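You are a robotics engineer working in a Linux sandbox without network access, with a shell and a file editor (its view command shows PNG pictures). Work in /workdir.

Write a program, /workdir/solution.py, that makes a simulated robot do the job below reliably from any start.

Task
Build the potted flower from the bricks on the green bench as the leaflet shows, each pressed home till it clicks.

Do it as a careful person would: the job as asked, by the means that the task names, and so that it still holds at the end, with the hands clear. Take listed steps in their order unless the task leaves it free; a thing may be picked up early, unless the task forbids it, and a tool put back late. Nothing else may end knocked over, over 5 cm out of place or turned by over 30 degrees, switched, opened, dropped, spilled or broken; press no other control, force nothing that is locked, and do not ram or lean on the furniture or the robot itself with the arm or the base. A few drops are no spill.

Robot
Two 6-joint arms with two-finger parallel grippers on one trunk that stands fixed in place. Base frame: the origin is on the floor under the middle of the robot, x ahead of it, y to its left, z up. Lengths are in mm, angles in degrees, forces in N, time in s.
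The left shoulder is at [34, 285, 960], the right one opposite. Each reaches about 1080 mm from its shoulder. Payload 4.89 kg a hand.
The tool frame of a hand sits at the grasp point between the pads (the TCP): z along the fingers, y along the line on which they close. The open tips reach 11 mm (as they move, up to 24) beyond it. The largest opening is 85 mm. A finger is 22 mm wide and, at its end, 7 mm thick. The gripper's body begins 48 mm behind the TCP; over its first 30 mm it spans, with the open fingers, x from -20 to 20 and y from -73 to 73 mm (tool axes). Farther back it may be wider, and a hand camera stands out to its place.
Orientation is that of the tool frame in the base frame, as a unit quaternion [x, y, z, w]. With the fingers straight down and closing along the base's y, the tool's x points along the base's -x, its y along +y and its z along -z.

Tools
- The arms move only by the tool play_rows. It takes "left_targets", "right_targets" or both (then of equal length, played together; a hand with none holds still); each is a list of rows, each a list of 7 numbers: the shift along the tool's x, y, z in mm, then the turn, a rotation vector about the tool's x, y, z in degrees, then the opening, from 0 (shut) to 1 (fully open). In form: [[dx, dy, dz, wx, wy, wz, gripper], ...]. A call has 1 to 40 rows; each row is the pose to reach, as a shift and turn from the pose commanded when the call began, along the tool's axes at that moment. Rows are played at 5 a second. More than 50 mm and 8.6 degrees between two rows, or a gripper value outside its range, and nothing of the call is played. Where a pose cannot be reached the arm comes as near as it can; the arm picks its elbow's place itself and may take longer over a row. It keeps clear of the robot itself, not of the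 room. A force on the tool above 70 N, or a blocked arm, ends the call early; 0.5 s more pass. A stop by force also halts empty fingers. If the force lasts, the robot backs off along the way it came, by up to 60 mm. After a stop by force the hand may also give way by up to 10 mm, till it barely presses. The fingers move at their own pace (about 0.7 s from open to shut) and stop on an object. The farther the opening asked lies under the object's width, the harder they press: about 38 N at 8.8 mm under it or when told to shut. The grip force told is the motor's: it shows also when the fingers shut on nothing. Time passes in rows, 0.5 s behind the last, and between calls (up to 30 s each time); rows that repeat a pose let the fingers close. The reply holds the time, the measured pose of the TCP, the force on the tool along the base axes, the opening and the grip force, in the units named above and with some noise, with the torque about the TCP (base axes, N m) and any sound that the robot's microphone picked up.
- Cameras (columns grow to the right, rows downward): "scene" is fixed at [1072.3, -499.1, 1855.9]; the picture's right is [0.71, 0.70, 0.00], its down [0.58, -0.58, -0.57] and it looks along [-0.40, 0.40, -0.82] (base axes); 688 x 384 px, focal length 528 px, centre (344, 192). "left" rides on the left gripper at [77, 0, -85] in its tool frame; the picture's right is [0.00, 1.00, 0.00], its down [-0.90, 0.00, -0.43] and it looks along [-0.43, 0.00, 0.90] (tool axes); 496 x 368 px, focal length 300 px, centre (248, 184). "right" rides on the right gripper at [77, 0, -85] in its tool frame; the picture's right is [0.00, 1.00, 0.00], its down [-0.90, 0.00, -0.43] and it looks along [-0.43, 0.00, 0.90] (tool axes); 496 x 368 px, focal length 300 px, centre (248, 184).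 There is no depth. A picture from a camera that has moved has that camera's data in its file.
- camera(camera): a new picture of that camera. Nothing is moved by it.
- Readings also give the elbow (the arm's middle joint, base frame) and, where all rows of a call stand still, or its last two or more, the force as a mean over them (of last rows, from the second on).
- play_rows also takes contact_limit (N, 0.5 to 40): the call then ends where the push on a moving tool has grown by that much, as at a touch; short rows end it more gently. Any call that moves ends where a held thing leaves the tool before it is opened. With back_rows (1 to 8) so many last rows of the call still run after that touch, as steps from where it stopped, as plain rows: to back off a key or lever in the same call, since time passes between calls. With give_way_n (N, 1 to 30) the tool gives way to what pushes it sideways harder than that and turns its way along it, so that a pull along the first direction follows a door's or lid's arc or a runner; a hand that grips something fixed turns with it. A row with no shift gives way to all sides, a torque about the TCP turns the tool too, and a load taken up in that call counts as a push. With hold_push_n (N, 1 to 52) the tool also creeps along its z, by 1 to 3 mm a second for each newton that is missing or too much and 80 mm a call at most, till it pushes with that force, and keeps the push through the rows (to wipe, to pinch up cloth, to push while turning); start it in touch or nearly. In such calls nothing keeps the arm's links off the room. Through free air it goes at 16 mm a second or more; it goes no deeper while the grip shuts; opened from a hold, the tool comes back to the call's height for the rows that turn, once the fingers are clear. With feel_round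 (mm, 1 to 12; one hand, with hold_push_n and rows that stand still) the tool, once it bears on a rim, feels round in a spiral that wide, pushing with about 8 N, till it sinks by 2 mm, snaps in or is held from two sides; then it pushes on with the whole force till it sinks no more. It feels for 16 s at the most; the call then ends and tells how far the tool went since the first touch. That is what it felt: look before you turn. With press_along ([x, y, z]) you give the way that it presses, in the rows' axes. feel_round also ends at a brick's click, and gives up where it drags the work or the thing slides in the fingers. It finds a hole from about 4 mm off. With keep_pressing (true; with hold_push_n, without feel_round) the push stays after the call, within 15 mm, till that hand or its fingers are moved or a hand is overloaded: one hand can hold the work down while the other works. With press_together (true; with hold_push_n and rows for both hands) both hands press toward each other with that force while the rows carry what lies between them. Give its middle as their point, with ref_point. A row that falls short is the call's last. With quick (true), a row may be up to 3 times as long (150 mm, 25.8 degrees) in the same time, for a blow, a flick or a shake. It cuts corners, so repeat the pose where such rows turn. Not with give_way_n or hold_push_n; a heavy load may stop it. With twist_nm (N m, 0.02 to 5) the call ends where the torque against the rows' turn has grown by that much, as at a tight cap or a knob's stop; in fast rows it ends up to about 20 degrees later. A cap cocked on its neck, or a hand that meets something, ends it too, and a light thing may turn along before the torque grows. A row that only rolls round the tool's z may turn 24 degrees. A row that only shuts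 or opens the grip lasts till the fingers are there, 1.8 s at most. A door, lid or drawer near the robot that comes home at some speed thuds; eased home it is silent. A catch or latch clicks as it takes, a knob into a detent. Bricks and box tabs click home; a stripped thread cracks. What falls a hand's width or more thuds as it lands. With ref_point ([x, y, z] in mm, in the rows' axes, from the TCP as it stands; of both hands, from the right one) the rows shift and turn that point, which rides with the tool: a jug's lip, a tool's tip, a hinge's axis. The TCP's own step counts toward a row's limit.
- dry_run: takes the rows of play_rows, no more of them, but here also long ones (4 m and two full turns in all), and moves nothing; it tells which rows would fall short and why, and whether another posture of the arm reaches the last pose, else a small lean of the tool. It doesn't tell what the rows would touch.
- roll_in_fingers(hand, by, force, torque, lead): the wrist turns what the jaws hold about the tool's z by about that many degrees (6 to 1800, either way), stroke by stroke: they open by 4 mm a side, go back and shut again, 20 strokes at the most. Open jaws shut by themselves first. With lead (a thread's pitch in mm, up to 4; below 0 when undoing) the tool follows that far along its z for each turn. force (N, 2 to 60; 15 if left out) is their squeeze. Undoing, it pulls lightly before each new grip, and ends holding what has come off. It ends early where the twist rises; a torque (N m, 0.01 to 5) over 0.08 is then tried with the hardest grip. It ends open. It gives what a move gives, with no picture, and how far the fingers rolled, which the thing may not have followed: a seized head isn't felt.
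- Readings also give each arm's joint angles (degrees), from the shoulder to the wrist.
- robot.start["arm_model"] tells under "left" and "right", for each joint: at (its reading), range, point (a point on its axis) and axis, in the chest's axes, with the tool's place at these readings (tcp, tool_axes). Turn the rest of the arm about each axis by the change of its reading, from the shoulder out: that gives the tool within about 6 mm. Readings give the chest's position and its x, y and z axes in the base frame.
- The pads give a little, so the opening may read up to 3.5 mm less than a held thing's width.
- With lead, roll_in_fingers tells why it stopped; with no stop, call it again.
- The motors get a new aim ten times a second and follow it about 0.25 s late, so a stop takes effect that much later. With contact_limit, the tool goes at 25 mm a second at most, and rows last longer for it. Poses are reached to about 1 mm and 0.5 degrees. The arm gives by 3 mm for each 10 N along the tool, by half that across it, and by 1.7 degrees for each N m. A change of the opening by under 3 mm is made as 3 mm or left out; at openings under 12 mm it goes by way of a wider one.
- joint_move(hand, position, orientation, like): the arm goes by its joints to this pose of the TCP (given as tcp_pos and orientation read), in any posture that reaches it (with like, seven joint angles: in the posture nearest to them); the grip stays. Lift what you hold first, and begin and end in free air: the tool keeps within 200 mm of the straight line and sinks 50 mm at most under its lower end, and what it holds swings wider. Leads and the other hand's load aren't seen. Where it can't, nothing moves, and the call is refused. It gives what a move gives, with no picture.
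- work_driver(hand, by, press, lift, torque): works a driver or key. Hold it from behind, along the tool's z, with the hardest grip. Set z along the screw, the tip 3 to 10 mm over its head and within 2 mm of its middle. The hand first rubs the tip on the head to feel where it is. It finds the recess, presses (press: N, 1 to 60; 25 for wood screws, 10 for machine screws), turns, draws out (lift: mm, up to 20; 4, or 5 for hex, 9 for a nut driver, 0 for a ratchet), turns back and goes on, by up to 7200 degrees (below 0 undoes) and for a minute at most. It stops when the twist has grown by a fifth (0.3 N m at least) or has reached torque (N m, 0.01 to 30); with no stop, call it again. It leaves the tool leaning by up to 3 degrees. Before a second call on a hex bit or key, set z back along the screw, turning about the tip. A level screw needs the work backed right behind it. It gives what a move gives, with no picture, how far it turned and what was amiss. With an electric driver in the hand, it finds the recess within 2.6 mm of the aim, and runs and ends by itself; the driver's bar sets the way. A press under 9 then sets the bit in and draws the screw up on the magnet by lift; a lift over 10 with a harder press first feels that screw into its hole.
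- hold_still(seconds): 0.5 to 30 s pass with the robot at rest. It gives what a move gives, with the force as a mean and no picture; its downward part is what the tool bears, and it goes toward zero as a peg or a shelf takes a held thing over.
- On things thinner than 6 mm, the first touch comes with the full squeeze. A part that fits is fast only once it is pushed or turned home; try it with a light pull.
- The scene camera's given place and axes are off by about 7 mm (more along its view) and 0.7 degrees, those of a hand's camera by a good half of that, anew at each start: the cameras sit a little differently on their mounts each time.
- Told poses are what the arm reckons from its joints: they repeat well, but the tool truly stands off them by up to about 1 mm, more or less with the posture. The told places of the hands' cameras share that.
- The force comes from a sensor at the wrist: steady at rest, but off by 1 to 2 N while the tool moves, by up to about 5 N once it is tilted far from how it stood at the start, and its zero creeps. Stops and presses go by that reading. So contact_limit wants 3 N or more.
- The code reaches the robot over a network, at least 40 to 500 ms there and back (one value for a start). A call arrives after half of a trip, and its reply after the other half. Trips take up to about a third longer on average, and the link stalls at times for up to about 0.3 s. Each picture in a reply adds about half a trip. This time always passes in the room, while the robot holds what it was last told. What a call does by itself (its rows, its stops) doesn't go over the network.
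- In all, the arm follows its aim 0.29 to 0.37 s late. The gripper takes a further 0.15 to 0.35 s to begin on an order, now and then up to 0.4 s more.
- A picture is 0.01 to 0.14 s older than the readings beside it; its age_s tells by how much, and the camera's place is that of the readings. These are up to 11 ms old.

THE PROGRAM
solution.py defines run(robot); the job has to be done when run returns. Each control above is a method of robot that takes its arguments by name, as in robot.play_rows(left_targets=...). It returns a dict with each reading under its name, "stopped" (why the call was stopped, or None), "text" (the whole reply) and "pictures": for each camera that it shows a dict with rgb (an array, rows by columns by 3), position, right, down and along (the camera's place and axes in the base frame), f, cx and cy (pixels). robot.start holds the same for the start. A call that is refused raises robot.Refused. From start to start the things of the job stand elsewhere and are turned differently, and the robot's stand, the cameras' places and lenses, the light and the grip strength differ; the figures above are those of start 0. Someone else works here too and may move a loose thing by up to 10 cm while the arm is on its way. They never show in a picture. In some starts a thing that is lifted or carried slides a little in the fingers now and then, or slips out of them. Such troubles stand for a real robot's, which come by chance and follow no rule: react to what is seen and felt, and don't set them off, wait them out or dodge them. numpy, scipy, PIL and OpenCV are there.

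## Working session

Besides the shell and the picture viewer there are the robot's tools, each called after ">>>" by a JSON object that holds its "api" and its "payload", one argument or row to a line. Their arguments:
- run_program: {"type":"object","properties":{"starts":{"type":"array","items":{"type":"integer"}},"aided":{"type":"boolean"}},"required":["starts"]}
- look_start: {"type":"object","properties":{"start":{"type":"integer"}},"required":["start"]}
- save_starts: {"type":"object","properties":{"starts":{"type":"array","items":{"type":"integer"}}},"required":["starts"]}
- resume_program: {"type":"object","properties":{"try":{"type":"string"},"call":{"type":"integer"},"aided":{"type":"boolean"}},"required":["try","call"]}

Start 0 reads:
time_s: 0.0
left_tcp_pos: [526.4, 192.2, 1029.4]
left_orientation: [0.0, 1.0, 0.0, 0.0]
left_contact_force: [0.0, 0.0, 0.0]
left_torque: [0.0, 0.0, 0.0]
left_width: 85.1
left_grip_force: 0.1
left_joint angles: [11.1, 3.5, 0.0, 103.2, 106.7, 90.0, 11.0]
left_elbow: [84.2, 408.0, 1383.9]
right_tcp_pos: [599.5, -283.8, 1020.9]
right_orientation: [0.0, 1.0, 0.0, 0.0]
right_contact_force: [0.0, 0.0, 0.0]
right_torque: [0.0, 0.0, 0.0]
right_width: 85.1
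right_grip_force: 0.0
right_joint angles: [0.2, 9.0, 0.0, 98.4, 107.3, 90.0, 0.2]
right_elbow: [126.1, -412.8, 1380.1]
chest position: [-0.1, 0.0, 960.0]
chest axes: [[1.0, 0.0, 0.0], [0.0, 1.0, 0.0], [0.0, 0.0, 1.0]]
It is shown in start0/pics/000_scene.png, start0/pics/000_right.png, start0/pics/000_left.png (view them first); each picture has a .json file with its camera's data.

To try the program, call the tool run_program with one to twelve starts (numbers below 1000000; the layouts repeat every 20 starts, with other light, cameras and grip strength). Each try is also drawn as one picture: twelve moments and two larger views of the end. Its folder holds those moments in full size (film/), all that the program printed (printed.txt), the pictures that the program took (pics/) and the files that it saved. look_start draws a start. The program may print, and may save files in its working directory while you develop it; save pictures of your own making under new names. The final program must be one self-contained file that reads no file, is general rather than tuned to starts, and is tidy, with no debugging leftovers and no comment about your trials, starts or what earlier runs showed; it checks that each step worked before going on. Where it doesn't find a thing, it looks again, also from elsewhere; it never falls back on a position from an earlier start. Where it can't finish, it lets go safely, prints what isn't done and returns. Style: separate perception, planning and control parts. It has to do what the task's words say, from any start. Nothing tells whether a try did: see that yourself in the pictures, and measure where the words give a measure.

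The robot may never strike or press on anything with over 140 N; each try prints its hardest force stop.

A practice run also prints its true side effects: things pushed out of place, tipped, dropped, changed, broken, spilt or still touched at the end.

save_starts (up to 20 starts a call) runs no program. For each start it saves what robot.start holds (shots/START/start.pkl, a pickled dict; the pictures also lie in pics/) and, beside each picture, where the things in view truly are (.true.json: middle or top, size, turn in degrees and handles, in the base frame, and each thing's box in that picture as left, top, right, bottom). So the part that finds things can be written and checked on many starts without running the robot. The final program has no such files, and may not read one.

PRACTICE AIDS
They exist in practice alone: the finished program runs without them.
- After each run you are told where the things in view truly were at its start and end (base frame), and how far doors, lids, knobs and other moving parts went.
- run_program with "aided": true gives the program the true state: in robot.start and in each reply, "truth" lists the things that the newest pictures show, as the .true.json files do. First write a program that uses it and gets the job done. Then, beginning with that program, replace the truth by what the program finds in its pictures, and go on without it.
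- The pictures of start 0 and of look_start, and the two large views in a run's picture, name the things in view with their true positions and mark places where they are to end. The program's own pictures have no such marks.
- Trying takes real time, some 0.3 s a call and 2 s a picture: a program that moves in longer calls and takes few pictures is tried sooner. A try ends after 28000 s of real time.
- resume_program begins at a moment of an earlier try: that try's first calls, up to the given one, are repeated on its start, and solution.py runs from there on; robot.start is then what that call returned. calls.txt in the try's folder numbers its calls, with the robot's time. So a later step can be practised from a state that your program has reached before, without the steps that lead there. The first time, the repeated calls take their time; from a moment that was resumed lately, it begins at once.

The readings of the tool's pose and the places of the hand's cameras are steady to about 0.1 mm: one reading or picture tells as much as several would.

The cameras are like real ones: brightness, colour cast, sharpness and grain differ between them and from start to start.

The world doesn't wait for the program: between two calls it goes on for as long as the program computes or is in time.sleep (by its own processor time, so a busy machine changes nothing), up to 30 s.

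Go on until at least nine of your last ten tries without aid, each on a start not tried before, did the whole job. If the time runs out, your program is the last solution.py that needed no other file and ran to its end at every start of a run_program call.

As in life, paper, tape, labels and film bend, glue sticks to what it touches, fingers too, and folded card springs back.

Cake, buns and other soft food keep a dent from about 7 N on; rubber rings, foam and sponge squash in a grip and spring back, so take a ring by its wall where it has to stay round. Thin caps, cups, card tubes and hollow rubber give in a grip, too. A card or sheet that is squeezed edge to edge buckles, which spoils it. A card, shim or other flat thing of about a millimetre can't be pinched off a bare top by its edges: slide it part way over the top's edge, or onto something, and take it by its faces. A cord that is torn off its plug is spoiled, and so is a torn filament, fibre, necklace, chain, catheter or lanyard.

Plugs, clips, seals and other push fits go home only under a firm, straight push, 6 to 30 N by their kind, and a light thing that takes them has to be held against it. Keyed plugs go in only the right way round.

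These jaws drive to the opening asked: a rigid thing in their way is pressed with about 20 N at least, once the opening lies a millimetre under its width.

```bash
cd /workdir; ls -laR . | head -50; cat start0/pics/*.json; nproc; free -g; python3 -V
```

```text
.:
total 16
drwxr-xr-x  4 agent agent 4096 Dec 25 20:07 .
drwxr-xr-x 22 root  root  4096 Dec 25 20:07 ..
drwxr-xr-x  2 agent agent 4096 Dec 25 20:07 pics
drwxr-xr-x  3 agent agent 4096 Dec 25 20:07 start0

./pics:
total 8
drwxr-xr-x 2 agent agent 4096 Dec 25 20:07 .
drwxr-xr-x 4 agent agent 4096 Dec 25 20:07 ..

./start0:
total 12
drwxr-xr-x 3 agent agent 4096 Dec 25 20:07 .
drwxr-xr-x 4 agent agent 4096 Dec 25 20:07 ..
drwxr-xr-x 2 agent agent 4096 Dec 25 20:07 pics

./start0/pics:
total 1056
drwxr-xr-x 2 agent agent   4096 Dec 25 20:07 .
drwxr-xr-x 3 agent agent   4096 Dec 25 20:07 ..
-rw-r--r-- 1 agent agent    192 Jan  1  1970 000_left.json
-rw-r--r-- 1 agent agent 316425 Jan  1  1970 000_left.png
-rw-r--r-- 1 agent agent    195 Jan  1  1970 000_right.json
-rw-r--r-- 1 agent agent 291860 Jan  1  1970 000_right.png
-rw-r--r-- 1 agent agent    196 Jan  1  1970 000_scene.json
-rw-r--r-- 1 agent agent 443560 Jan  1  1970 000_scene.png
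{"position": [448.7, 191.7, 1114.7], "right": [0.0001, 1.0, 0.0012], "down": [0.9025, -0.0006, 0.4308], "along": [0.4308, 0.001, -0.9025], "f": 299.9, "cx": 248.0, "cy": 184.0, "age_s": 0.051}{"position": [522.6, -283.5, 1105.2], "right": [-0.0004, 1.0, 0.0014], "down": [0.9025, -0.0002, 0.4307], "along": [0.4307, 0.0015, -0.9025], "f": 299.9, "cx": 248.0, "cy": 184.0, "age_s": 0.027}{"position": [1072.3, -499.1, 1855.9], "right": [0.7097, 0.7045, 0.0], "down": [0.5792, -0.5835, -0.5693], "along": [-0.4011, 0.404, -0.8221], "f": 527.5, "cx": 344.0, "cy": 192.0, "age_s": 0.039}2
               total        used        free      shared  buff/cache   available
Mem:               3           0           3           0           0           3
Swap:              0           0           0
Python 3.13.15
```

View /workdir/start0/pics/000_scene.png

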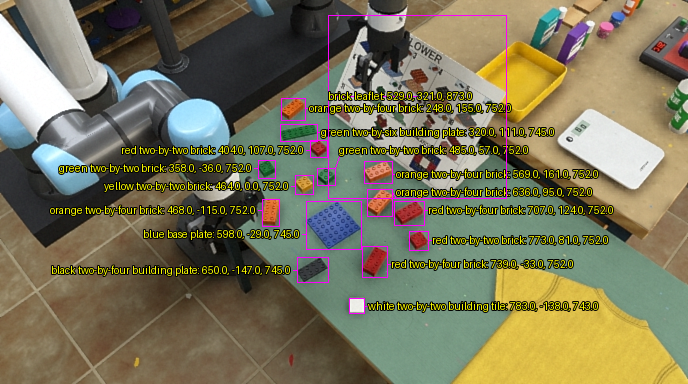

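View /workdir/start0/pics/000_right.png

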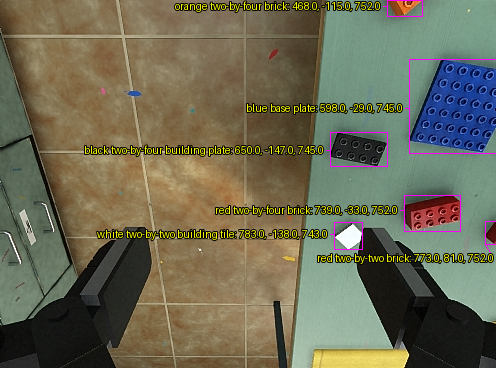

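View /workdir/start0/pics/000_left.png

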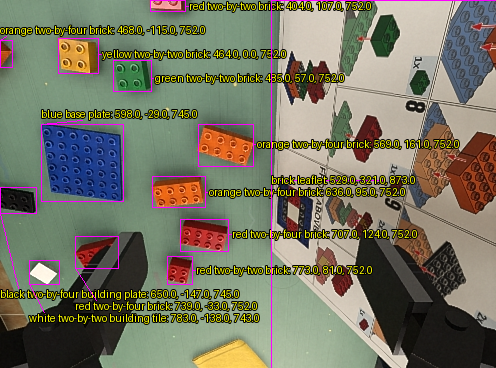

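>>> {"api": "save_starts", "payload": {
  "starts": [0,1,2,3,4,5,6,7,8,9,10,11,12,13,14,15,16,17,18,19]
}}

```text
shots/0: start.pkl, pics/000_scene.true.json, pics/000_right.true.json, pics/000_left.true.json
shots/1: start.pkl, pics/000_scene.true.json, pics/000_right.true.json, pics/000_left.true.json
shots/2: start.pkl, pics/000_scene.true.json, pics/000_right.true.json, pics/000_left.true.json
shots/3: start.pkl, pics/000_scene.true.json, pics/000_right.true.json, pics/000_left.true.json
shots/4: start.pkl, pics/000_scene.true.json, pics/000_right.true.json, pics/000_left.true.json
shots/5: start.pkl, pics/000_scene.true.json, pics/000_right.true.json, pics/000_left.true.json
shots/6: start.pkl, pics/000_scene.true.json, pics/000_right.true.json, pics/000_left.true.json
shots/7: start.pkl, pics/000_scene.true.json, pics/000_right.true.json, pics/000_left.true.json
shots/8: start.pkl, pics/000_scene.true.json, pics/000_right.true.json, pics/000_left.true.json
shots/9: start.pkl, pics/000_scene.true.json, pics/000_right.true.json, pics/000_left.true.json
shots/10: start.pkl, pics/000_scene.true.json, pics/000_right.true.json, pics/000_left.true.json
shots/11: start.pkl, pics/000_scene.true.json, pics/000_right.true.json, pics/000_left.true.json
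shots/12: start.pkl, pics/000_scene.true.json, pics/000_right.true.json, pics/000_left.true.json
shots/13: start.pkl, pics/000_scene.true.json, pics/000_right.true.json, pics/000_left.true.json
shots/14: start.pkl, pics/000_scene.true.json, pics/000_right.true.json, pics/000_left.true.json
shots/15: start.pkl, pics/000_scene.true.json, pics/000_right.true.json, pics/000_left.true.json
shots/16: start.pkl, pics/000_scene.true.json, pics/000_right.true.json, pics/000_left.true.json
shots/17: start.pkl, pics/000_scene.true.json, pics/000_right.true.json, pics/000_left.true.json
shots/18: start.pkl, pics/000_scene.true.json, pics/000_right.true.json, pics/000_left.true.json
shots/19: start.pkl, pics/000_scene.true.json, pics/000_right.true.json, pics/000_left.true.json
```

```bash
cd /workdir; ls shots/0 shots/0/pics; cat shots/0/pics/000_scene.true.json; python3 -c "
import pickle
d=pickle.load(open('shots/0/start.pkl','rb'))
for k,v in d.items():
    if k!='pictures': print(k, repr(v)[:3000])
for k,v in d['pictures'].items(): print(k, {a:(b if a!='rgb' else b.shape) for a,b in v.items()})
"; pip list 2>/dev/null
```

```text
shots/0:
pics
start.pkl

shots/0/pics:
000_left.json
000_left.png
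000_left.true.json
000_right.json
000_right.png
000_right.true.json
000_scene.json
000_scene.png
000_scene.true.json
{"time_s": 0.0, "things": [{"name": "blue base plate", "centre": [598.0, -29.0, 745.0], "size": [96.0, 96.0, 11.0], "yaw": 171.0, "tilt": 0, "foot_top_z": [740.0, 751.0], "box": [306, 201, 361, 249]}, {"name": "orange two-by-four brick", "centre": [569.0, 161.0, 752.0], "size": [64.0, 32.0, 23.0], "yaw": -108.0, "tilt": 0, "foot_top_z": [740.0, 763.0], "box": [364, 161, 392, 183]}, {"name": "orange two-by-four brick", "centre": [248.0, 155.0, 752.0], "size": [64.0, 32.0, 23.0], "yaw": -85.0, "tilt": 0, "foot_top_z": [740.0, 763.0], "box": [281, 98, 305, 120]}, {"name": "orange two-by-four brick", "centre": [636.0, 95.0, 752.0], "size": [64.0, 32.0, 23.0], "yaw": 97.0, "tilt": 0, "foot_top_z": [740.0, 763.0], "box": [367, 189, 392, 216]}, {"name": "orange two-by-four brick", "centre": [468.0, -115.0, 752.0], "size": [64.0, 32.0, 23.0], "yaw": 131.0, "tilt": 0, "foot_top_z": [740.0, 763.0], "box": [262, 199, 279, 226]}, {"name": "black two-by-four building plate", "centre": [650.0, -147.0, 745.0], "size": [64.0, 32.0, 11.0], "yaw": 79.0, "tilt": 0, "foot_top_z": [740.0, 751.0], "box": [297, 257, 328, 282]}, {"name": "green two-by-two brick", "centre": [358.0, -36.0, 752.0], "size": [32.0, 32.0, 23.0], "yaw": 169.0, "tilt": 0, "foot_top_z": [740.0, 763.0], "box": [258, 160, 275, 178]}, {"name": "green two-by-six building plate", "centre": [320.0, 111.0, 745.0], "size": [96.0, 32.0, 11.0], "yaw": 61.0, "tilt": 0, "foot_top_z": [740.0, 751.0], "box": [280, 124, 317, 141]}, {"name": "green two-by-two brick", "centre": [485.0, 57.0, 752.0], "size": [32.0, 32.0, 23.0], "yaw": -179.0, "tilt": 0, "foot_top_z": [740.0, 763.0], "box": [317, 168, 335, 185]}, {"name": "red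 two-by-four brick", "centre": [739.0, -33.0, 752.0], "size": [64.0, 32.0, 23.0], "yaw": -75.0, "tilt": 0, "foot_top_z": [740.0, 763.0], "box": [362, 246, 387, 277]}, {"name": "yellow two-by-two brick", "centre": [464.0, 0.0, 752.0], "size": [32.0, 32.0, 23.0], "yaw": -8.0, "tilt": 0, "foot_top_z": [740.0, 763.0], "box": [295, 175, 313, 194]}, {"name": "red two-by-two brick", "centre": [404.0, 107.0, 752.0], "size": [32.0, 32.0, 23.0], "yaw": 178.0, "tilt": 0, "foot_top_z": [740.0, 763.0], "box": [310, 140, 327, 157]}, {"name": "red two-by-two brick", "centre": [773.0, 81.0, 752.0], "size": [32.0, 32.0, 23.0], "yaw": -105.0, "tilt": 0, "foot_top_z": [740.0, 763.0], "box": [409, 231, 428, 250]}, {"name": "red two-by-four brick", "centre": [707.0, 124.0, 752.0], "size": [64.0, 32.0, 23.0], "yaw": 77.0, "tilt": 0, "foot_top_z": [740.0, 763.0], "box": [394, 201, 424, 225]}, {"name": "white two-by-two building tile", "centre": [783.0, -138.0, 743.0], "size": [32.0, 32.0, 6.0], "yaw": -135.0, "tilt": 0, "foot_top_z": [740.0, 746.0], "box": [349, 298, 364, 313]}, {"name": "brick leaflet", "centre": [529.0, 321.0, 873.0], "size": [420.0, 193.0, 265.0], "yaw": 0.0, "tilt": 0, "foot_top_z": [740.0, 1005.0], "box": [328, 15, 506, 198]}]}stopped None
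text 'time_s: 0.0\nleft_tcp_pos: [526.4, 192.2, 1029.4]\nleft_orientation: [0.0, 1.0, 0.0, 0.0]\nleft_contact_force: [0.0, 0.0, 0.0]\nleft_torque: [0.0, 0.0, 0.0]\nleft_width: 85.1\nleft_grip_force: 0.1\nleft_joint angles: [11.1, 3.5, 0.0, 103.2, 106.7, 90.0, 11.0]\nleft_elbow: [84.2, 408.0, 1383.9]\nright_tcp_pos: [599.5, -283.8, 1020.9]\nright_orientation: [0.0, 1.0, 0.0, 0.0]\nright_contact_force: [0.0, 0.0, 0.0]\nright_torque: [0.0, 0.0, 0.0]\nright_width: 85.1\nright_grip_force: 0.0\nright_joint angles: [0.2, 9.0, 0.0, 98.4, 107.3, 90.0, 0.2]\nright_elbow: [126.1, -412.8, 1380.1]\nchest position: [-0.1, 0.0, 960.0]\nchest axes: [[1.0, 0.0, 0.0], [0.0, 1.0, 0.0], [0.0, 0.0, 1.0]]'
time_s 0.0
left_tcp_pos [526.4, 192.2, 1029.4]
left_orientation [0.0, 1.0, 0.0, 0.0]
left_contact_force [0.0, 0.0, 0.0]
left_torque [0.0, 0.0, 0.0]
left_width 85.1
left_grip_force 0.1
left_joint angles [11.1, 3.5, 0.0, 103.2, 106.7, 90.0, 11.0]
left_elbow [84.2, 408.0, 1383.9]
right_tcp_pos [599.5, -283.8, 1020.9]
right_orientation [0.0, 1.0, 0.0, 0.0]
right_contact_force [0.0, 0.0, 0.0]
right_torque [0.0, 0.0, 0.0]
right_width 85.1
right_grip_force 0.0
right_joint angles [0.2, 9.0, 0.0, 98.4, 107.3, 90.0, 0.2]
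right_elbow [126.1, -412.8, 1380.1]
chest position [-0.1, 0.0, 960.0]
chest axes [[1.0, 0.0, 0.0], [0.0, 1.0, 0.0], [0.0, 0.0, 1.0]]
arm_model {'left': {'at': [11.07, 3.49, 0.0, 103.19, 106.69, 89.99, 11.03], 'range': [[-170.0, 170.0], [-95.0, 112.0], [0.0, 0.0], [2.0, 164.0], [-66.0, 273.0], [-170.0, 170.0], [-175.0, 175.0]], 'point': [[60.0, 420.0, 0.0], [33.5, 284.6, 0.0], [33.5, 284.6, 0.0], [84.1, 408.2, 424.2], [452.6, 336.1, 311.7], [428.2, 211.4, 311.7], [526.3, 192.2, 211.7]], 'axis': [[0.0, 0.0, -1.0], [0.192, 0.9814, 0.0], [0.0, 0.0, 0.0], [0.192, 0.9814, 0.0], [-0.192, -0.9814, 0.0], [0.9814, -0.192, 0.0], [0.0, 0.0001, 1.0]], 'slides': [False, False, False, False, False, False, False], 'tcp': [526.3, 192.2, 69.6], 'tool_axes': [[-1.0, 0.0007, 0.0], [0.0007, 1.0, -0.0001], [0.0, -0.0001, -1.0]]}, 'right': {'at': [0.23, 8.95, 0.0, 98.39, 107.33, 90.0, 0.23], 'range': [[-170.0, 170.0], [-95.0, 112.0], [0.0, 0.0], [2.0, 164.0], [-66.0, 273.0], [-170.0, 170.0], [-175.0, 175.0]], 'point': [[60.0, -420.0, 0.0], [59.5, -282.0, 0.0], [59.5, -282.0, 0.0], [126.1, -412.7, 419.8], [500.3, -411.3, 303.0], [499.8, -284.3, 303.0], [599.8, -283.9, 202.9]], 'axis': [[0.0, 0.0, 1.0], [-0.004, 1.0, 0.0], [0.0, 0.0, 0.0], [-0.004, 1.0, 0.0], [0.004, -1.0, 0.0], [-1.0, -0.004, 0.0002], [-0.0002, 0.0, -1.0]], 'slides': [False, False, False, False, False, False, False], 'tcp': [599.7, -283.9, 60.9], 'tool_axes': [[-1.0, 0.0, 0.0002], [0.0, 1.0, 0.0], [-0.0002, 0.0, -1.0]]}}
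scene {'position': array([1072.3, -499.1, 1855.9]), 'right': array([0.7097, 0.7045, 0.    ]), 'down': array([ 0.5792, -0.5835, -0.5693]), 'along': array([-0.4011,  0.404 , -0.8221]), 'f': 527.5, 'cx': 344.0, 'cy': 192.0, 'age_s': 0.039, 'rgb': (384, 688, 3)}
right {'position': array([ 522.6, -283.5, 1105.2]), 'right': array([-4.0e-04,  1.0e+00,  1.4e-03]), 'down': array([ 9.025e-01, -2.000e-04,  4.307e-01]), 'along': array([ 0.4307,  0.0015, -0.9025]), 'f': 299.9, 'cx': 248.0, 'cy': 184.0, 'age_s': 0.027, 'rgb': (368, 496, 3)}
left {'position': array([ 448.7,  191.7, 1114.7]), 'right': array([1.0e-04, 1.0e+00, 1.2e-03]), 'down': array([ 9.025e-01, -6.000e-04,  4.308e-01]), 'along': array([ 0.4308,  0.001 , -0.9025]), 'f': 299.9, 'cx': 248.0, 'cy': 184.0, 'age_s': 0.051, 'rgb': (368, 496, 3)}
```

```bash
cd /workdir; python3 -c "
import pickle,numpy as np,cv2,json
ims=[]
for s in range(20):
    d=pickle.load(open(f'shots/{s}/start.pkl','rb'))
    im=d['pictures']['scene']['rgb'].copy()
    cv2.putText(im,str(s),(5,25),0,0.9,(255,255,0),2)
    ims.append(im)
    t=json.load(open(f'shots/{s}/pics/000_scene.true.json'))['things']
    print(s,d['left_tcp_pos'],d['right_tcp_pos'],d['chest position'],np.round(d['pictures']['scene']['position']),d['pictures']['scene']['f'],d['pictures']['left']['f'],len(t))
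    for x in t:
        if 'leaflet' in x['name'] or 'base' in x['name']: print('    ',x['name'],x['centre'],x['size'],x['yaw'],x['foot_top_z'])
for k in range(0,20,6):
    L=ims[k:k+6]
    while len(L)<6: L.append(np.zeros_like(ims[0]))
    M=np.vstack([np.hstack(L[i:i+2]) for i in range(0,6,2)])
    cv2.imwrite(f'/tmp/m{k}.png',M[...,::-1])
"; python3 -c "import numpy,scipy,cv2,PIL;print(numpy.__version__,scipy.__version__,cv2.__version__,PIL.__version__)"; python3 -c "import matplotlib"; python3 -c "import torch"; which gcc cc g++
```

```text
0 [526.4, 192.2, 1029.4] [599.5, -283.8, 1020.9] [-0.1, 0.0, 960.0] [1072. -499. 1856.] 527.5 299.9 16
     blue base plate [598.0, -29.0, 745.0] [96.0, 96.0, 11.0] 171.0 [740.0, 751.0]
     brick leaflet [529.0, 321.0, 873.0] [420.0, 193.0, 265.0] 0.0 [740.0, 1005.0]
1 [596.8, 351.2, 1079.9] [547.4, -122.7, 1010.9] [-0.0, 0.1, 960.2] [1391. -593. 1609.] 527.5 299.9 16
     blue base plate [606.0, -26.0, 745.0] [96.0, 96.0, 11.0] 2.0 [740.0, 751.0]
2 [459.2, 321.5, 1005.4] [544.2, -132.4, 990.6] [-0.1, 0.0, 960.0] [1441. -675. 1542.] 527.5 299.9 16
     blue base plate [627.0, 77.0, 745.0] [96.0, 96.0, 11.0] -82.0 [740.0, 751.0]
3 [572.4, 192.4, 1028.1] [502.1, -248.5, 1064.9] [0.0, 0.0, 959.9] [1176. -731. 1753.] 527.5 299.9 16
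     blue base plate [472.0, -33.0, 745.0] [96.0, 96.0, 11.0] -87.0 [740.0, 751.0]
4 [527.0, 189.5, 1071.3] [653.5, -282.0, 964.4] [-0.1, -0.1, 960.1] [1228. -364. 1429.] 485.1 299.9 16
     blue base plate [501.0, 75.0, 745.0] [96.0, 96.0, 11.0] 172.0 [740.0, 751.0]
5 [667.6, 285.7, 1017.7] [612.2, -278.0, 1030.0] [0.0, -0.1, 959.7] [1293. -492. 1352.] 508.7 299.9 16
     blue base plate [643.0, -93.0, 745.0] [96.0, 96.0, 11.0] 73.0 [740.0, 751.0]
6 [611.1, 206.1, 1010.1] [529.9, -276.8, 1006.3] [-0.0, -0.1, 960.0] [1068. -424. 1583.] 407.8 299.9 16
     blue base plate [711.0, -86.0, 745.0] [96.0, 96.0, 11.0] -171.0 [740.0, 751.0]
7 [548.1, 118.2, 976.5] [543.5, -317.2, 1073.0] [0.0, -0.0, 960.0] [1146. -634. 1447.] 491.6 299.9 16
     blue base plate [584.0, -98.0, 745.0] [96.0, 96.0, 11.0] -89.0 [740.0, 751.0]
8 [553.2, 92.9, 1084.9] [516.8, -359.5, 979.9] [-0.2, -0.1, 959.8] [1054. -784. 1898.] 527.5 299.9 16
     blue base plate [516.0, -150.0, 745.0] [96.0, 96.0, 11.0] -100.0 [740.0, 751.0]
     brick leaflet [582.0, 183.0, 873.0] [420.0, 193.0, 265.0] -13.0 [740.0, 1005.0]
9 [615.6, 174.8, 1010.0] [636.7, -316.3, 1041.5] [0.0, -0.0, 960.0] [-116. -242. 1387.] 517.6 299.9 16
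     blue base plate [484.0, -6.0, 745.0] [96.0, 96.0, 11.0] 92.0 [740.0, 751.0]
10 [504.1, 330.4, 1018.3] [524.2, -198.9, 1003.6] [-0.0, 0.0, 960.0] [1706. -632. 1983.] 527.5 299.9 16
     blue base plate [612.0, 130.0, 745.0] [96.0, 96.0, 11.0] -1.0 [740.0, 751.0]
11 [469.8, -63.9, 980.3] [436.7, -513.5, 1034.8] [0.1, -0.2, 959.8] [  608. -1063.  1587.] 455.6 299.9 16
     blue base plate [550.0, -438.0, 745.0] [96.0, 96.0, 11.0] 37.0 [740.0, 751.0]
12 [612.0, 280.6, 1006.4] [629.7, -289.9, 1009.6] [0.2, -0.0, 960.0] [  96. -208. 1615.] 419.5 299.9 16
     blue base plate [500.0, 46.0, 745.0] [96.0, 96.0, 11.0] -53.0 [740.0, 751.0]
13 [523.6, 199.5, 981.3] [648.6, -434.4, 1069.7] [-0.2, -0.1, 960.1] [1524. -538. 1812.] 527.5 299.9 16
     blue base plate [775.0, -50.0, 745.0] [96.0, 96.0, 11.0] 12.0 [740.0, 751.0]
14 [540.1, 150.9, 1050.3] [500.5, -252.5, 1072.4] [0.1, 0.3, 960.0] [1298. -532. 1820.] 527.5 299.9 16
     blue base plate [566.0, -83.0, 745.0] [96.0, 96.0, 11.0] 93.0 [740.0, 751.0]
15 [613.5, 210.2, 1040.3] [544.6, -276.5, 1012.7] [0.1, 0.1, 960.1] [1355. -533. 1817.] 527.5 299.9 16
     blue base plate [604.0, -36.0, 745.0] [96.0, 96.0, 11.0] 163.0 [740.0, 751.0]
16 [569.1, 217.2, 1037.7] [649.5, -338.0, 991.7] [0.0, -0.1, 960.0] [1595. -537. 1590.] 527.5 299.9 16
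     blue base plate [651.0, -64.0, 745.0] [96.0, 96.0, 11.0] -65.0 [740.0, 751.0]
17 [533.3, 172.7, 1038.1] [536.1, -310.4, 1070.0] [-0.1, 0.0, 960.2] [1576. -618. 2135.] 527.5 299.9 16
     blue base plate [629.0, -96.0, 745.0] [96.0, 96.0, 11.0] 175.0 [740.0, 751.0]
18 [551.8, 99.0, 993.4] [605.3, -370.2, 1044.2] [-0.0, -0.1, 960.1] [ 182. -446. 1571.] 520.1 299.9 16
     blue base plate [676.0, -33.0, 745.0] [96.0, 96.0, 11.0] 77.0 [740.0, 751.0]
19 [653.0, 367.9, 1025.0] [550.4, -107.0, 1036.1] [-0.1, 0.0, 960.1] [1002. -318. 1635.] 510.8 299.9 16
     blue base plate [704.0, 116.0, 745.0] [96.0, 96.0, 11.0] 180.0 [740.0, 751.0]
2.3.5 1.16.1 4.12.0 12.3.0Traceback (most recent call last):
  File "<string>", line 1, in <module>
    import matplotlib
ModuleNotFoundError: No module named 'matplotlib'
Traceback (most recent call last):
  File "<string>", line 1, in <module>
    import torch
ModuleNotFoundError: No module named 'torch'
which: no gcc in (/usr/local/sbin:/usr/local/bin:/usr/sbin:/usr/bin:/sbin:/bin)
which: no cc in (/usr/local/sbin:/usr/local/bin:/usr/sbin:/usr/bin:/sbin:/bin)
which: no g++ in (/usr/local/sbin:/usr/local/bin:/usr/sbin:/usr/bin:/sbin:/bin)
```

View /tmp/m0.png

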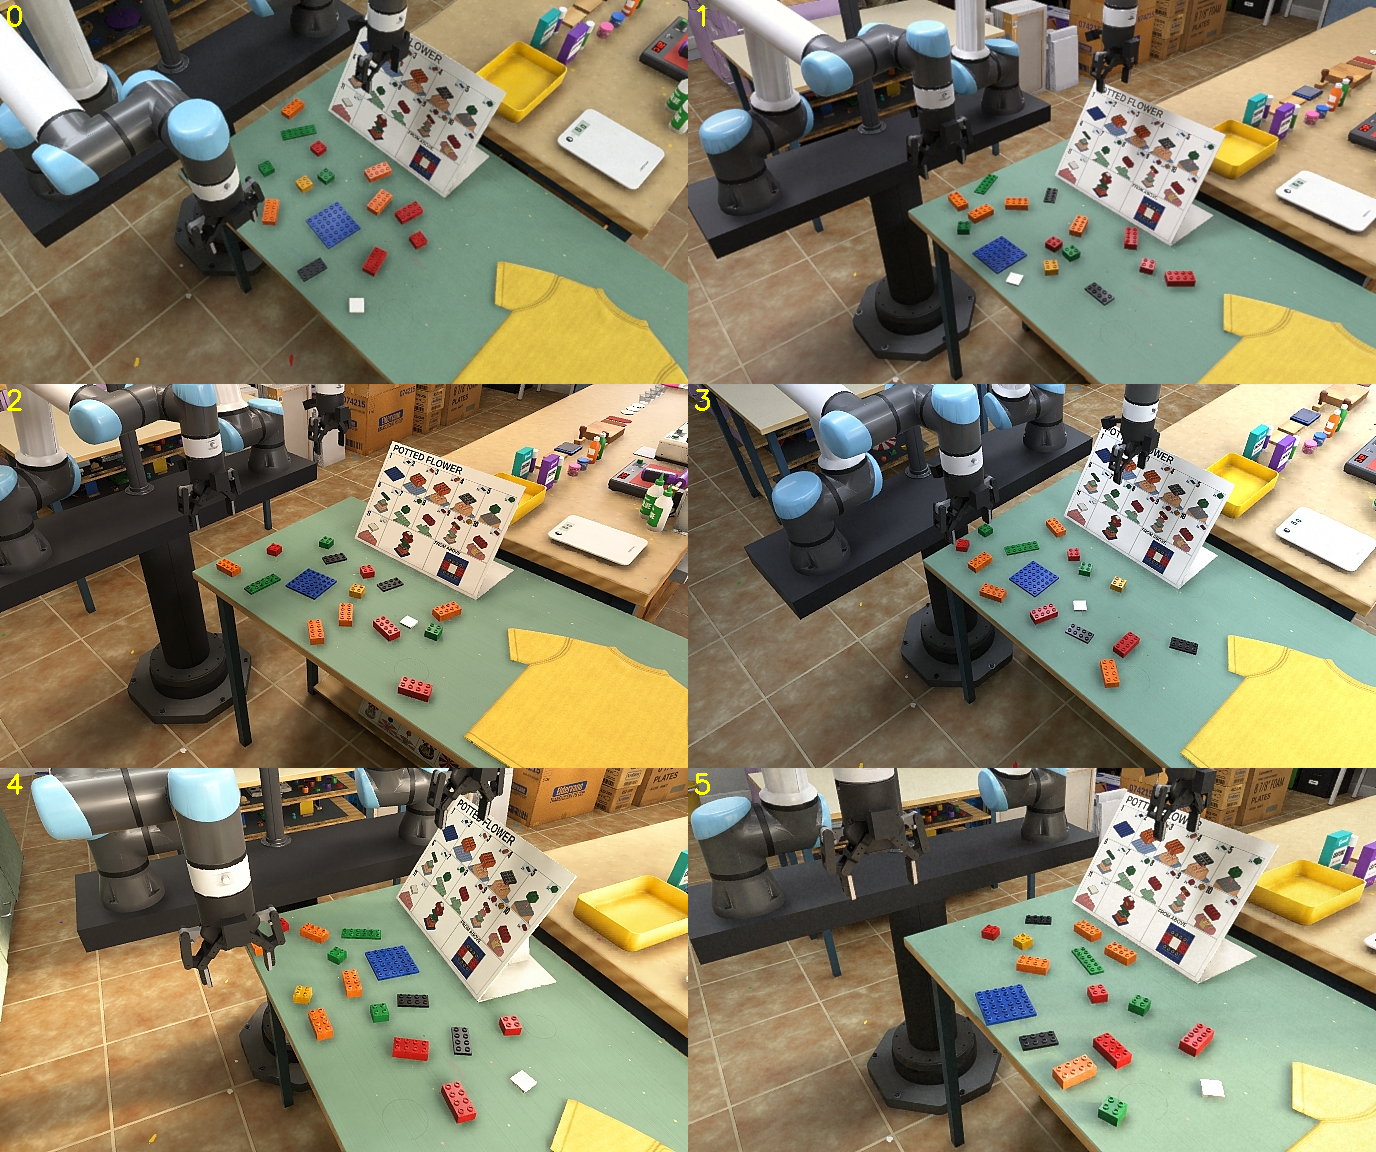

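View /tmp/m6.png

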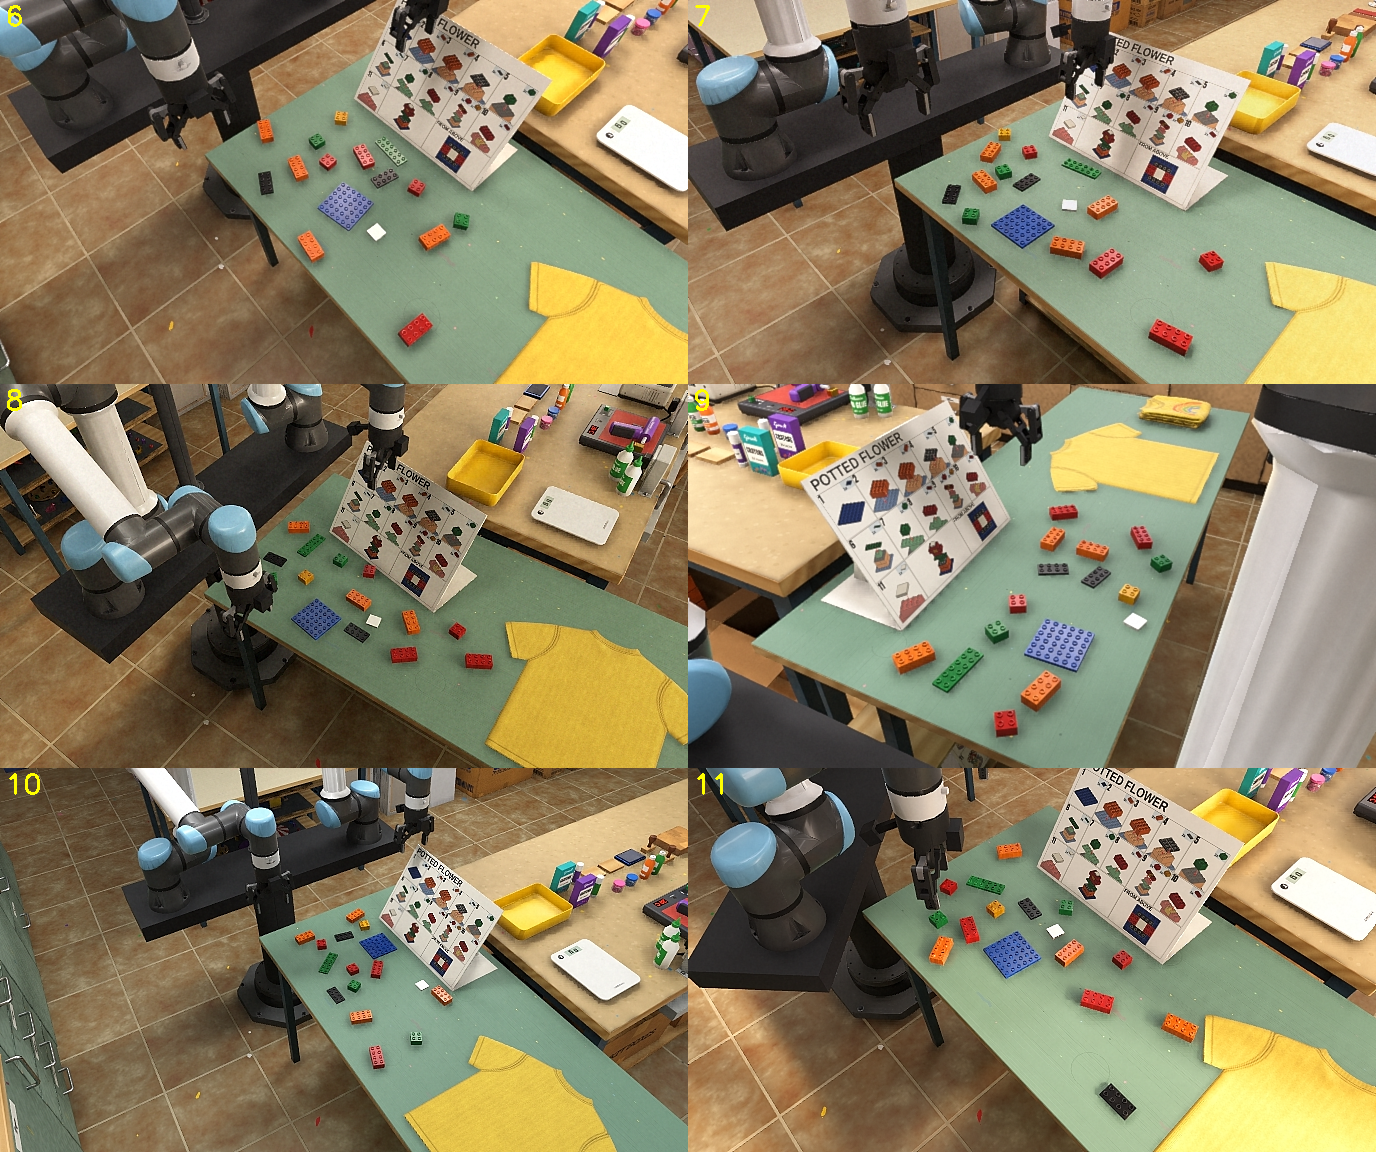

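View /tmp/m12.png

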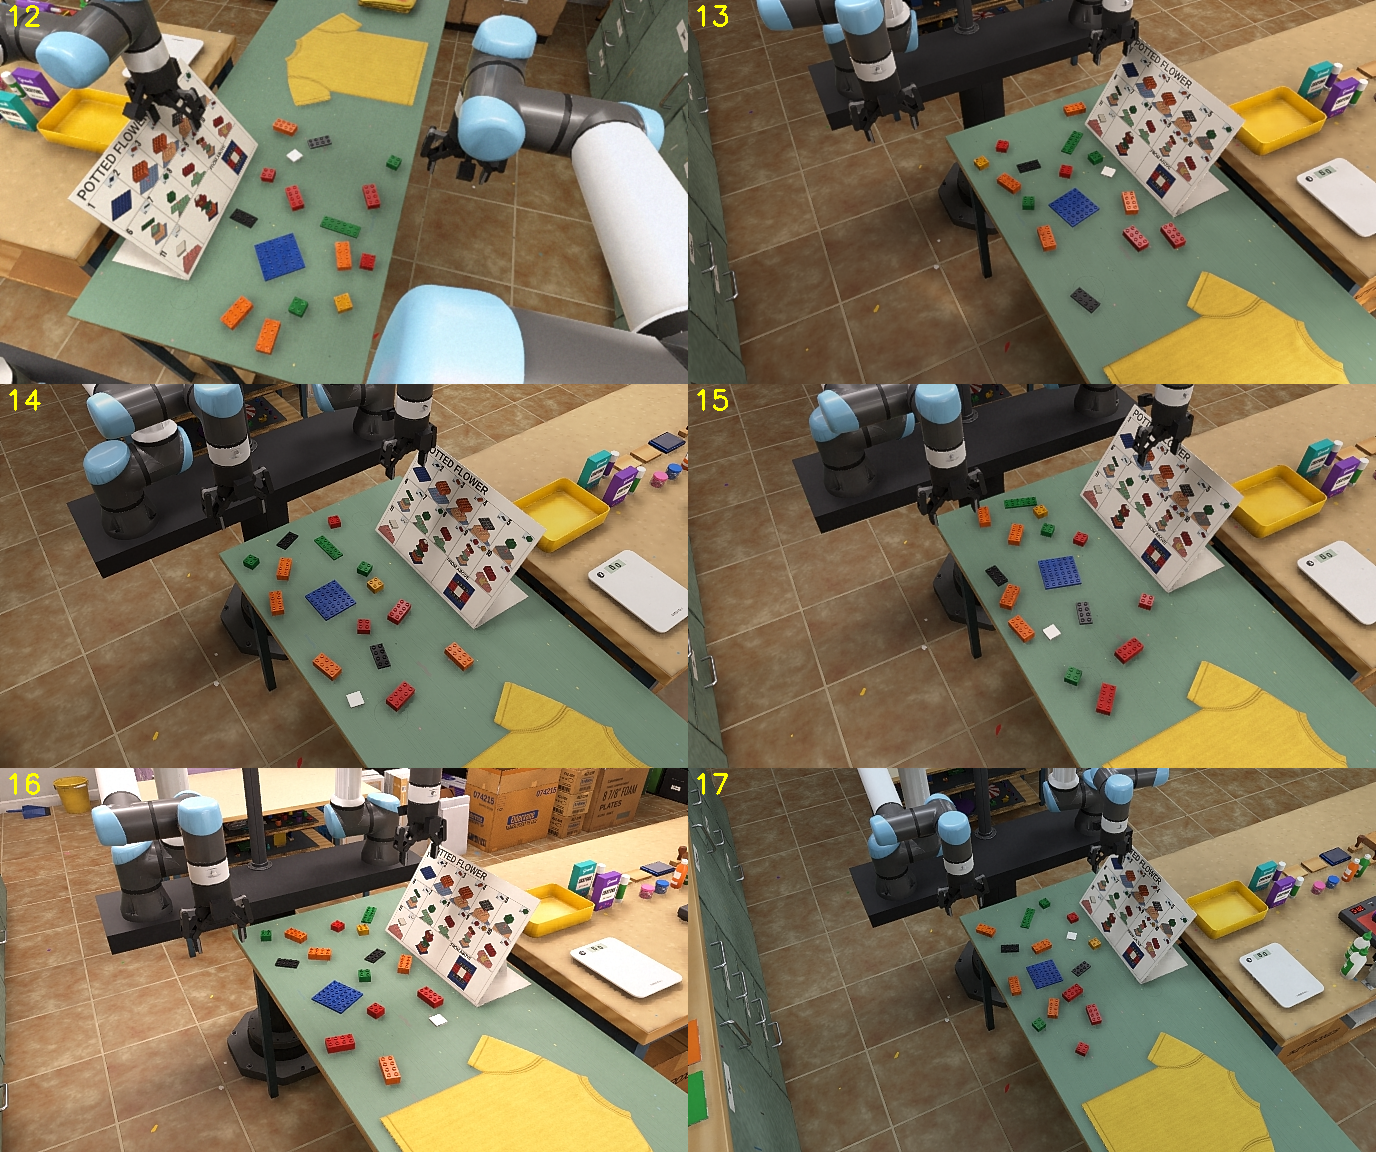

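```bash
cd /workdir; python3 -c "
import json,collections
for s in range(20):
    t=json.load(open(f'shots/{s}/pics/000_scene.true.json'))['things']
    c=collections.Counter(x['name'].replace('two-by-','2x').replace('building ','') for x in t)
    print(s,sorted(c.items()), {x['tilt'] for x in t})
"; cat shots/1/pics/000_scene.true.json | head -c 1500
```

```text
0 [('black 2xfour plate', 1), ('blue base plate', 1), ('brick leaflet', 1), ('green 2xsix plate', 1), ('green 2xtwo brick', 2), ('orange 2xfour brick', 4), ('red 2xfour brick', 2), ('red 2xtwo brick', 2), ('white 2xtwo tile', 1), ('yellow 2xtwo brick', 1)] {0}
1 [('black 2xfour plate', 2), ('blue base plate', 1), ('green 2xsix plate', 1), ('green 2xtwo brick', 2), ('orange 2xfour brick', 4), ('red 2xfour brick', 2), ('red 2xtwo brick', 2), ('white 2xtwo tile', 1), ('yellow 2xtwo brick', 1)] {0}
2 [('black 2xfour plate', 2), ('blue base plate', 1), ('green 2xsix plate', 1), ('green 2xtwo brick', 2), ('orange 2xfour brick', 4), ('red 2xfour brick', 2), ('red 2xtwo brick', 2), ('white 2xtwo tile', 1), ('yellow 2xtwo brick', 1)] {0}
3 [('black 2xfour plate', 2), ('blue base plate', 1), ('green 2xsix plate', 1), ('green 2xtwo brick', 2), ('orange 2xfour brick', 4), ('red 2xfour brick', 2), ('red 2xtwo brick', 2), ('white 2xtwo tile', 1), ('yellow 2xtwo brick', 1)] {0}
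4 [('black 2xfour plate', 2), ('blue base plate', 1), ('green 2xsix plate', 1), ('green 2xtwo brick', 2), ('orange 2xfour brick', 4), ('red 2xfour brick', 2), ('red 2xtwo brick', 2), ('white 2xtwo tile', 1), ('yellow 2xtwo brick', 1)] {0}
5 [('black 2xfour plate', 2), ('blue base plate', 1), ('green 2xsix plate', 1), ('green 2xtwo brick', 2), ('orange 2xfour brick', 4), ('red 2xfour brick', 2), ('red 2xtwo brick', 2), ('white 2xtwo tile', 1), ('yellow 2xtwo brick', 1)] {0}
6 [('black 2xfour plate', 2), ('blue base plate', 1), ('green 2xsix plate', 1), ('green 2xtwo brick', 2), ('orange 2xfour brick', 4), ('red 2xfour brick', 2), ('red 2xtwo brick', 2), ('white 2xtwo tile', 1), ('yellow 2xtwo brick', 1)] {0}
7 [('black 2xfour plate', 2), ('blue base plate', 1), ('green 2xsix plate', 1), ('green 2xtwo brick', 2), ('orange 2xfour brick', 4), ('red 2xfour brick', 2), ('red 2xtwo brick', 2), ('white 2xtwo tile', 1), ('yellow 2xtwo brick', 1)] {0}
8 [('black 2xfour plate', 2), ('blue base plate', 1), ('brick leaflet', 1), ('green 2xsix plate', 1), ('green 2xtwo brick', 2), ('orange 2xfour brick', 3), ('red 2xfour brick', 2), ('red 2xtwo brick', 2), ('white 2xtwo tile', 1), ('yellow 2xtwo brick', 1)] {0}
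9 [('black 2xfour plate', 2), ('blue base plate', 1), ('green 2xsix plate', 1), ('green 2xtwo brick', 2), ('orange 2xfour brick', 4), ('red 2xfour brick', 2), ('red 2xtwo brick', 2), ('white 2xtwo tile', 1), ('yellow 2xtwo brick', 1)] {0}
10 [('black 2xfour plate', 2), ('blue base plate', 1), ('green 2xsix plate', 1), ('green 2xtwo brick', 2), ('orange 2xfour brick', 4), ('red 2xfour brick', 2), ('red 2xtwo brick', 2), ('white 2xtwo tile', 1), ('yellow 2xtwo brick', 1)] {0}
11 [('black 2xfour plate', 2), ('blue base plate', 1), ('green 2xsix plate', 1), ('green 2xtwo brick', 2), ('orange 2xfour brick', 4), ('red 2xfour brick', 2), ('red 2xtwo brick', 2), ('white 2xtwo tile', 1), ('yellow 2xtwo brick', 1)] {0}
12 [('black 2xfour plate', 2), ('blue base plate', 1), ('green 2xsix plate', 1), ('green 2xtwo brick', 2), ('orange 2xfour brick', 4), ('red 2xfour brick', 2), ('red 2xtwo brick', 2), ('white 2xtwo tile', 1), ('yellow 2xtwo brick', 1)] {0}
13 [('black 2xfour plate', 2), ('blue base plate', 1), ('green 2xsix plate', 1), ('green 2xtwo brick', 2), ('orange 2xfour brick', 4), ('red 2xfour brick', 2), ('red 2xtwo brick', 2), ('white 2xtwo tile', 1), ('yellow 2xtwo brick', 1)] {0}
14 [('black 2xfour plate', 2), ('blue base plate', 1), ('green 2xsix plate', 1), ('green 2xtwo brick', 2), ('orange 2xfour brick', 4), ('red 2xfour brick', 2), ('red 2xtwo brick', 2), ('white 2xtwo tile', 1), ('yellow 2xtwo brick', 1)] {0}
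15 [('black 2xfour plate', 2), ('blue base plate', 1), ('green 2xsix plate', 1), ('green 2xtwo brick', 2), ('orange 2xfour brick', 4), ('red 2xfour brick', 2), ('red 2xtwo brick', 2), ('white 2xtwo tile', 1), ('yellow 2xtwo brick', 1)] {0}
16 [('black 2xfour plate', 2), ('blue base plate', 1), ('green 2xsix plate', 1), ('green 2xtwo brick', 2), ('orange 2xfour brick', 4), ('red 2xfour brick', 2), ('red 2xtwo brick', 2), ('white 2xtwo tile', 1), ('yellow 2xtwo brick', 1)] {0}
17 [('black 2xfour plate', 2), ('blue base plate', 1), ('green 2xsix plate', 1), ('green 2xtwo brick', 2), ('orange 2xfour brick', 4), ('red 2xfour brick', 2), ('red 2xtwo brick', 2), ('white 2xtwo tile', 1), ('yellow 2xtwo brick', 1)] {0}
18 [('black 2xfour plate', 2), ('blue base plate', 1), ('green 2xsix plate', 1), ('green 2xtwo brick', 2), ('orange 2xfour brick', 4), ('red 2xfour brick', 2), ('red 2xtwo brick', 2), ('white 2xtwo tile', 1), ('yellow 2xtwo brick', 1)] {0}
19 [('black 2xfour plate', 2), ('blue base plate', 1), ('green 2xsix plate', 1), ('green 2xtwo brick', 2), ('orange 2xfour brick', 4), ('red 2xfour brick', 2), ('red 2xtwo brick', 2), ('white 2xtwo tile', 1), ('yellow 2xtwo brick', 1)] {0}
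{"time_s": 0.0, "things": [{"name": "blue base plate", "centre": [606.0, -26.0, 745.0], "size": [96.0, 96.0, 11.0], "yaw": 2.0, "tilt": 0, "foot_top_z": [740.0, 751.0], "box": [284, 236, 339, 274]}, {"name": "orange two-by-four brick", "centre": [661.0, 191.0, 752.0], "size": [64.0, 32.0, 23.0], "yaw": -63.0, "tilt": 0, "foot_top_z": [740.0, 763.0], "box": [381, 215, 400, 238]}, {"name": "orange two-by-four brick", "centre": [366.0, 16.0, 752.0], "size": [64.0, 32.0, 23.0], "yaw": 173.0, "tilt": 0, "foot_top_z": [740.0, 763.0], "box": [260, 192, 281, 212]}, {"name": "orange two-by-four brick", "centre": [481.0, 131.0, 752.0], "size": [64.0, 32.0, 23.0], "yaw": -134.0, "tilt": 0, "foot_top_z": [740.0, 763.0], "box": [317, 197, 341, 211]}, {"name": "orange two-by-four brick", "centre": [451.0, 31.0, 752.0], "size": [64.0, 32.0, 23.0], "yaw": -90.0, "tilt": 0, "foot_top_z": [740.0, 763.0], "box": [280, 204, 306, 224]}, {"name": "black two-by-four building plate", "centre": [855.0, 61.0, 745.0], "size": [64.0, 32.0, 11.0], "yaw": -2.0, "tilt": 0, "foot_top_z": [740.0, 751.0], "box": [396, 282, 427, 306]}, {"name": "black two-by-four building plate", "centre": [506.0, 235.0, 745.0], "size": [64.0, 32.0, 11.0], "yaw": -52.0, "tilt": 0, "foot_top_z": [740.0, 751.0], "box": [355, 188, 370, 204]}, {"name": "green two-by-two brick", "centre": [472.0, -39.0, 752.0], "size": [32.0, 32.0, 23.0], "yaw": 49.0, "tilt": 0, "foot_top_z": [740.0, 763.0], "box": [269, 221, 283, 235]}, {"name": "
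```

```bash
mkdir -p /workdir/dev; cd /workdir; cat > dev/lib0.py <<'EOF'
import numpy as np, cv2, pickle
from scipy.spatial.transform import Rotation as Rot

class Arm:
    def __init__(s, robot, side):
        s.robot=robot; s.side=side; s.last=robot.start
        s.p=np.array(robot.start[side+'_tcp_pos'],float)
        s.R=Rot.from_quat(robot.start[side+'_orientation']).as_matrix()
        s.g=1.0
    def meas(s):
        return np.array(s.last[s.side+'_tcp_pos']), Rot.from_quat(s.last[s.side+'_orientation']).as_matrix()
    def rows(s,p,R,g,step=45,astep=8):
        d=s.R.T@(p-s.p); w=Rot.from_matrix(s.R.T@R).as_rotvec(degrees=True)
        n=max(1,int(np.ceil(max(np.linalg.norm(d)/step,np.linalg.norm(w)/astep))))
        return [[*(d*(i+1)/n),*(w*(i+1)/n),g] for i in range(n)]
    def move(s,p,R=None,g=None,step=45,astep=8,hold=0,**kw):
        p=np.array(p,float); R=s.R if R is None else R; g=s.g if g is None else g
        rows=s.rows(p,R,g,step,astep)
        rows+= [rows[-1]]*hold
        rows=[[float(v) for v in r] for r in rows]
        r=s.robot.play_rows(**{s.side+'_targets':rows},**kw)
        s.last=r; s.g=g
        if r['stopped']:
            s.p,s.R=s.meas()
        else:
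            s.p,s.R=p,R
        return r
def down(yaw):
    return Rot.from_euler('z',yaw,degrees=True).as_matrix()@np.diag([-1.,1,-1])
EOF
cat dev/lib0.py > solution.py; cat >> solution.py <<'EOF'
def run(robot):
    R_=Arm(robot,'right'); L=Arm(robot,'left')
    print([k for k in robot.start], [m for m in dir(robot) if not m.startswith('_')])
    r=L.move([350,450,1200]); print(r['text']); print(r.keys(), list(r['pictures']))
    n=np.array([0,-0.89,0.456]); up=np.array([0,0.456,0.89]); c=np.array([529,292,873.])
    along=-n; right=np.array([1.,0,0]); dn=np.cross(along,right)
    tz=0.9025*along-0.4307*dn; ty=right; tx=np.cross(ty,tz)
    R=np.c_[tx,ty,tz]
    R=Rot.from_matrix(R).as_matrix()
    def view(u,v,d):
        cam=c+right*u+up*v+n*d
        p=cam-R@np.array([77,0,-85.])
        r=R_.move(p,R,hold=2)
        print(p,r['text'])
        r=robot.camera(camera='right')
    view(0,-20,330)
    for v in (60,-10,-80):
        for u in (-140,-45,45,140):
            view(u,v,165)
EOF
```

```text
(no output)
```

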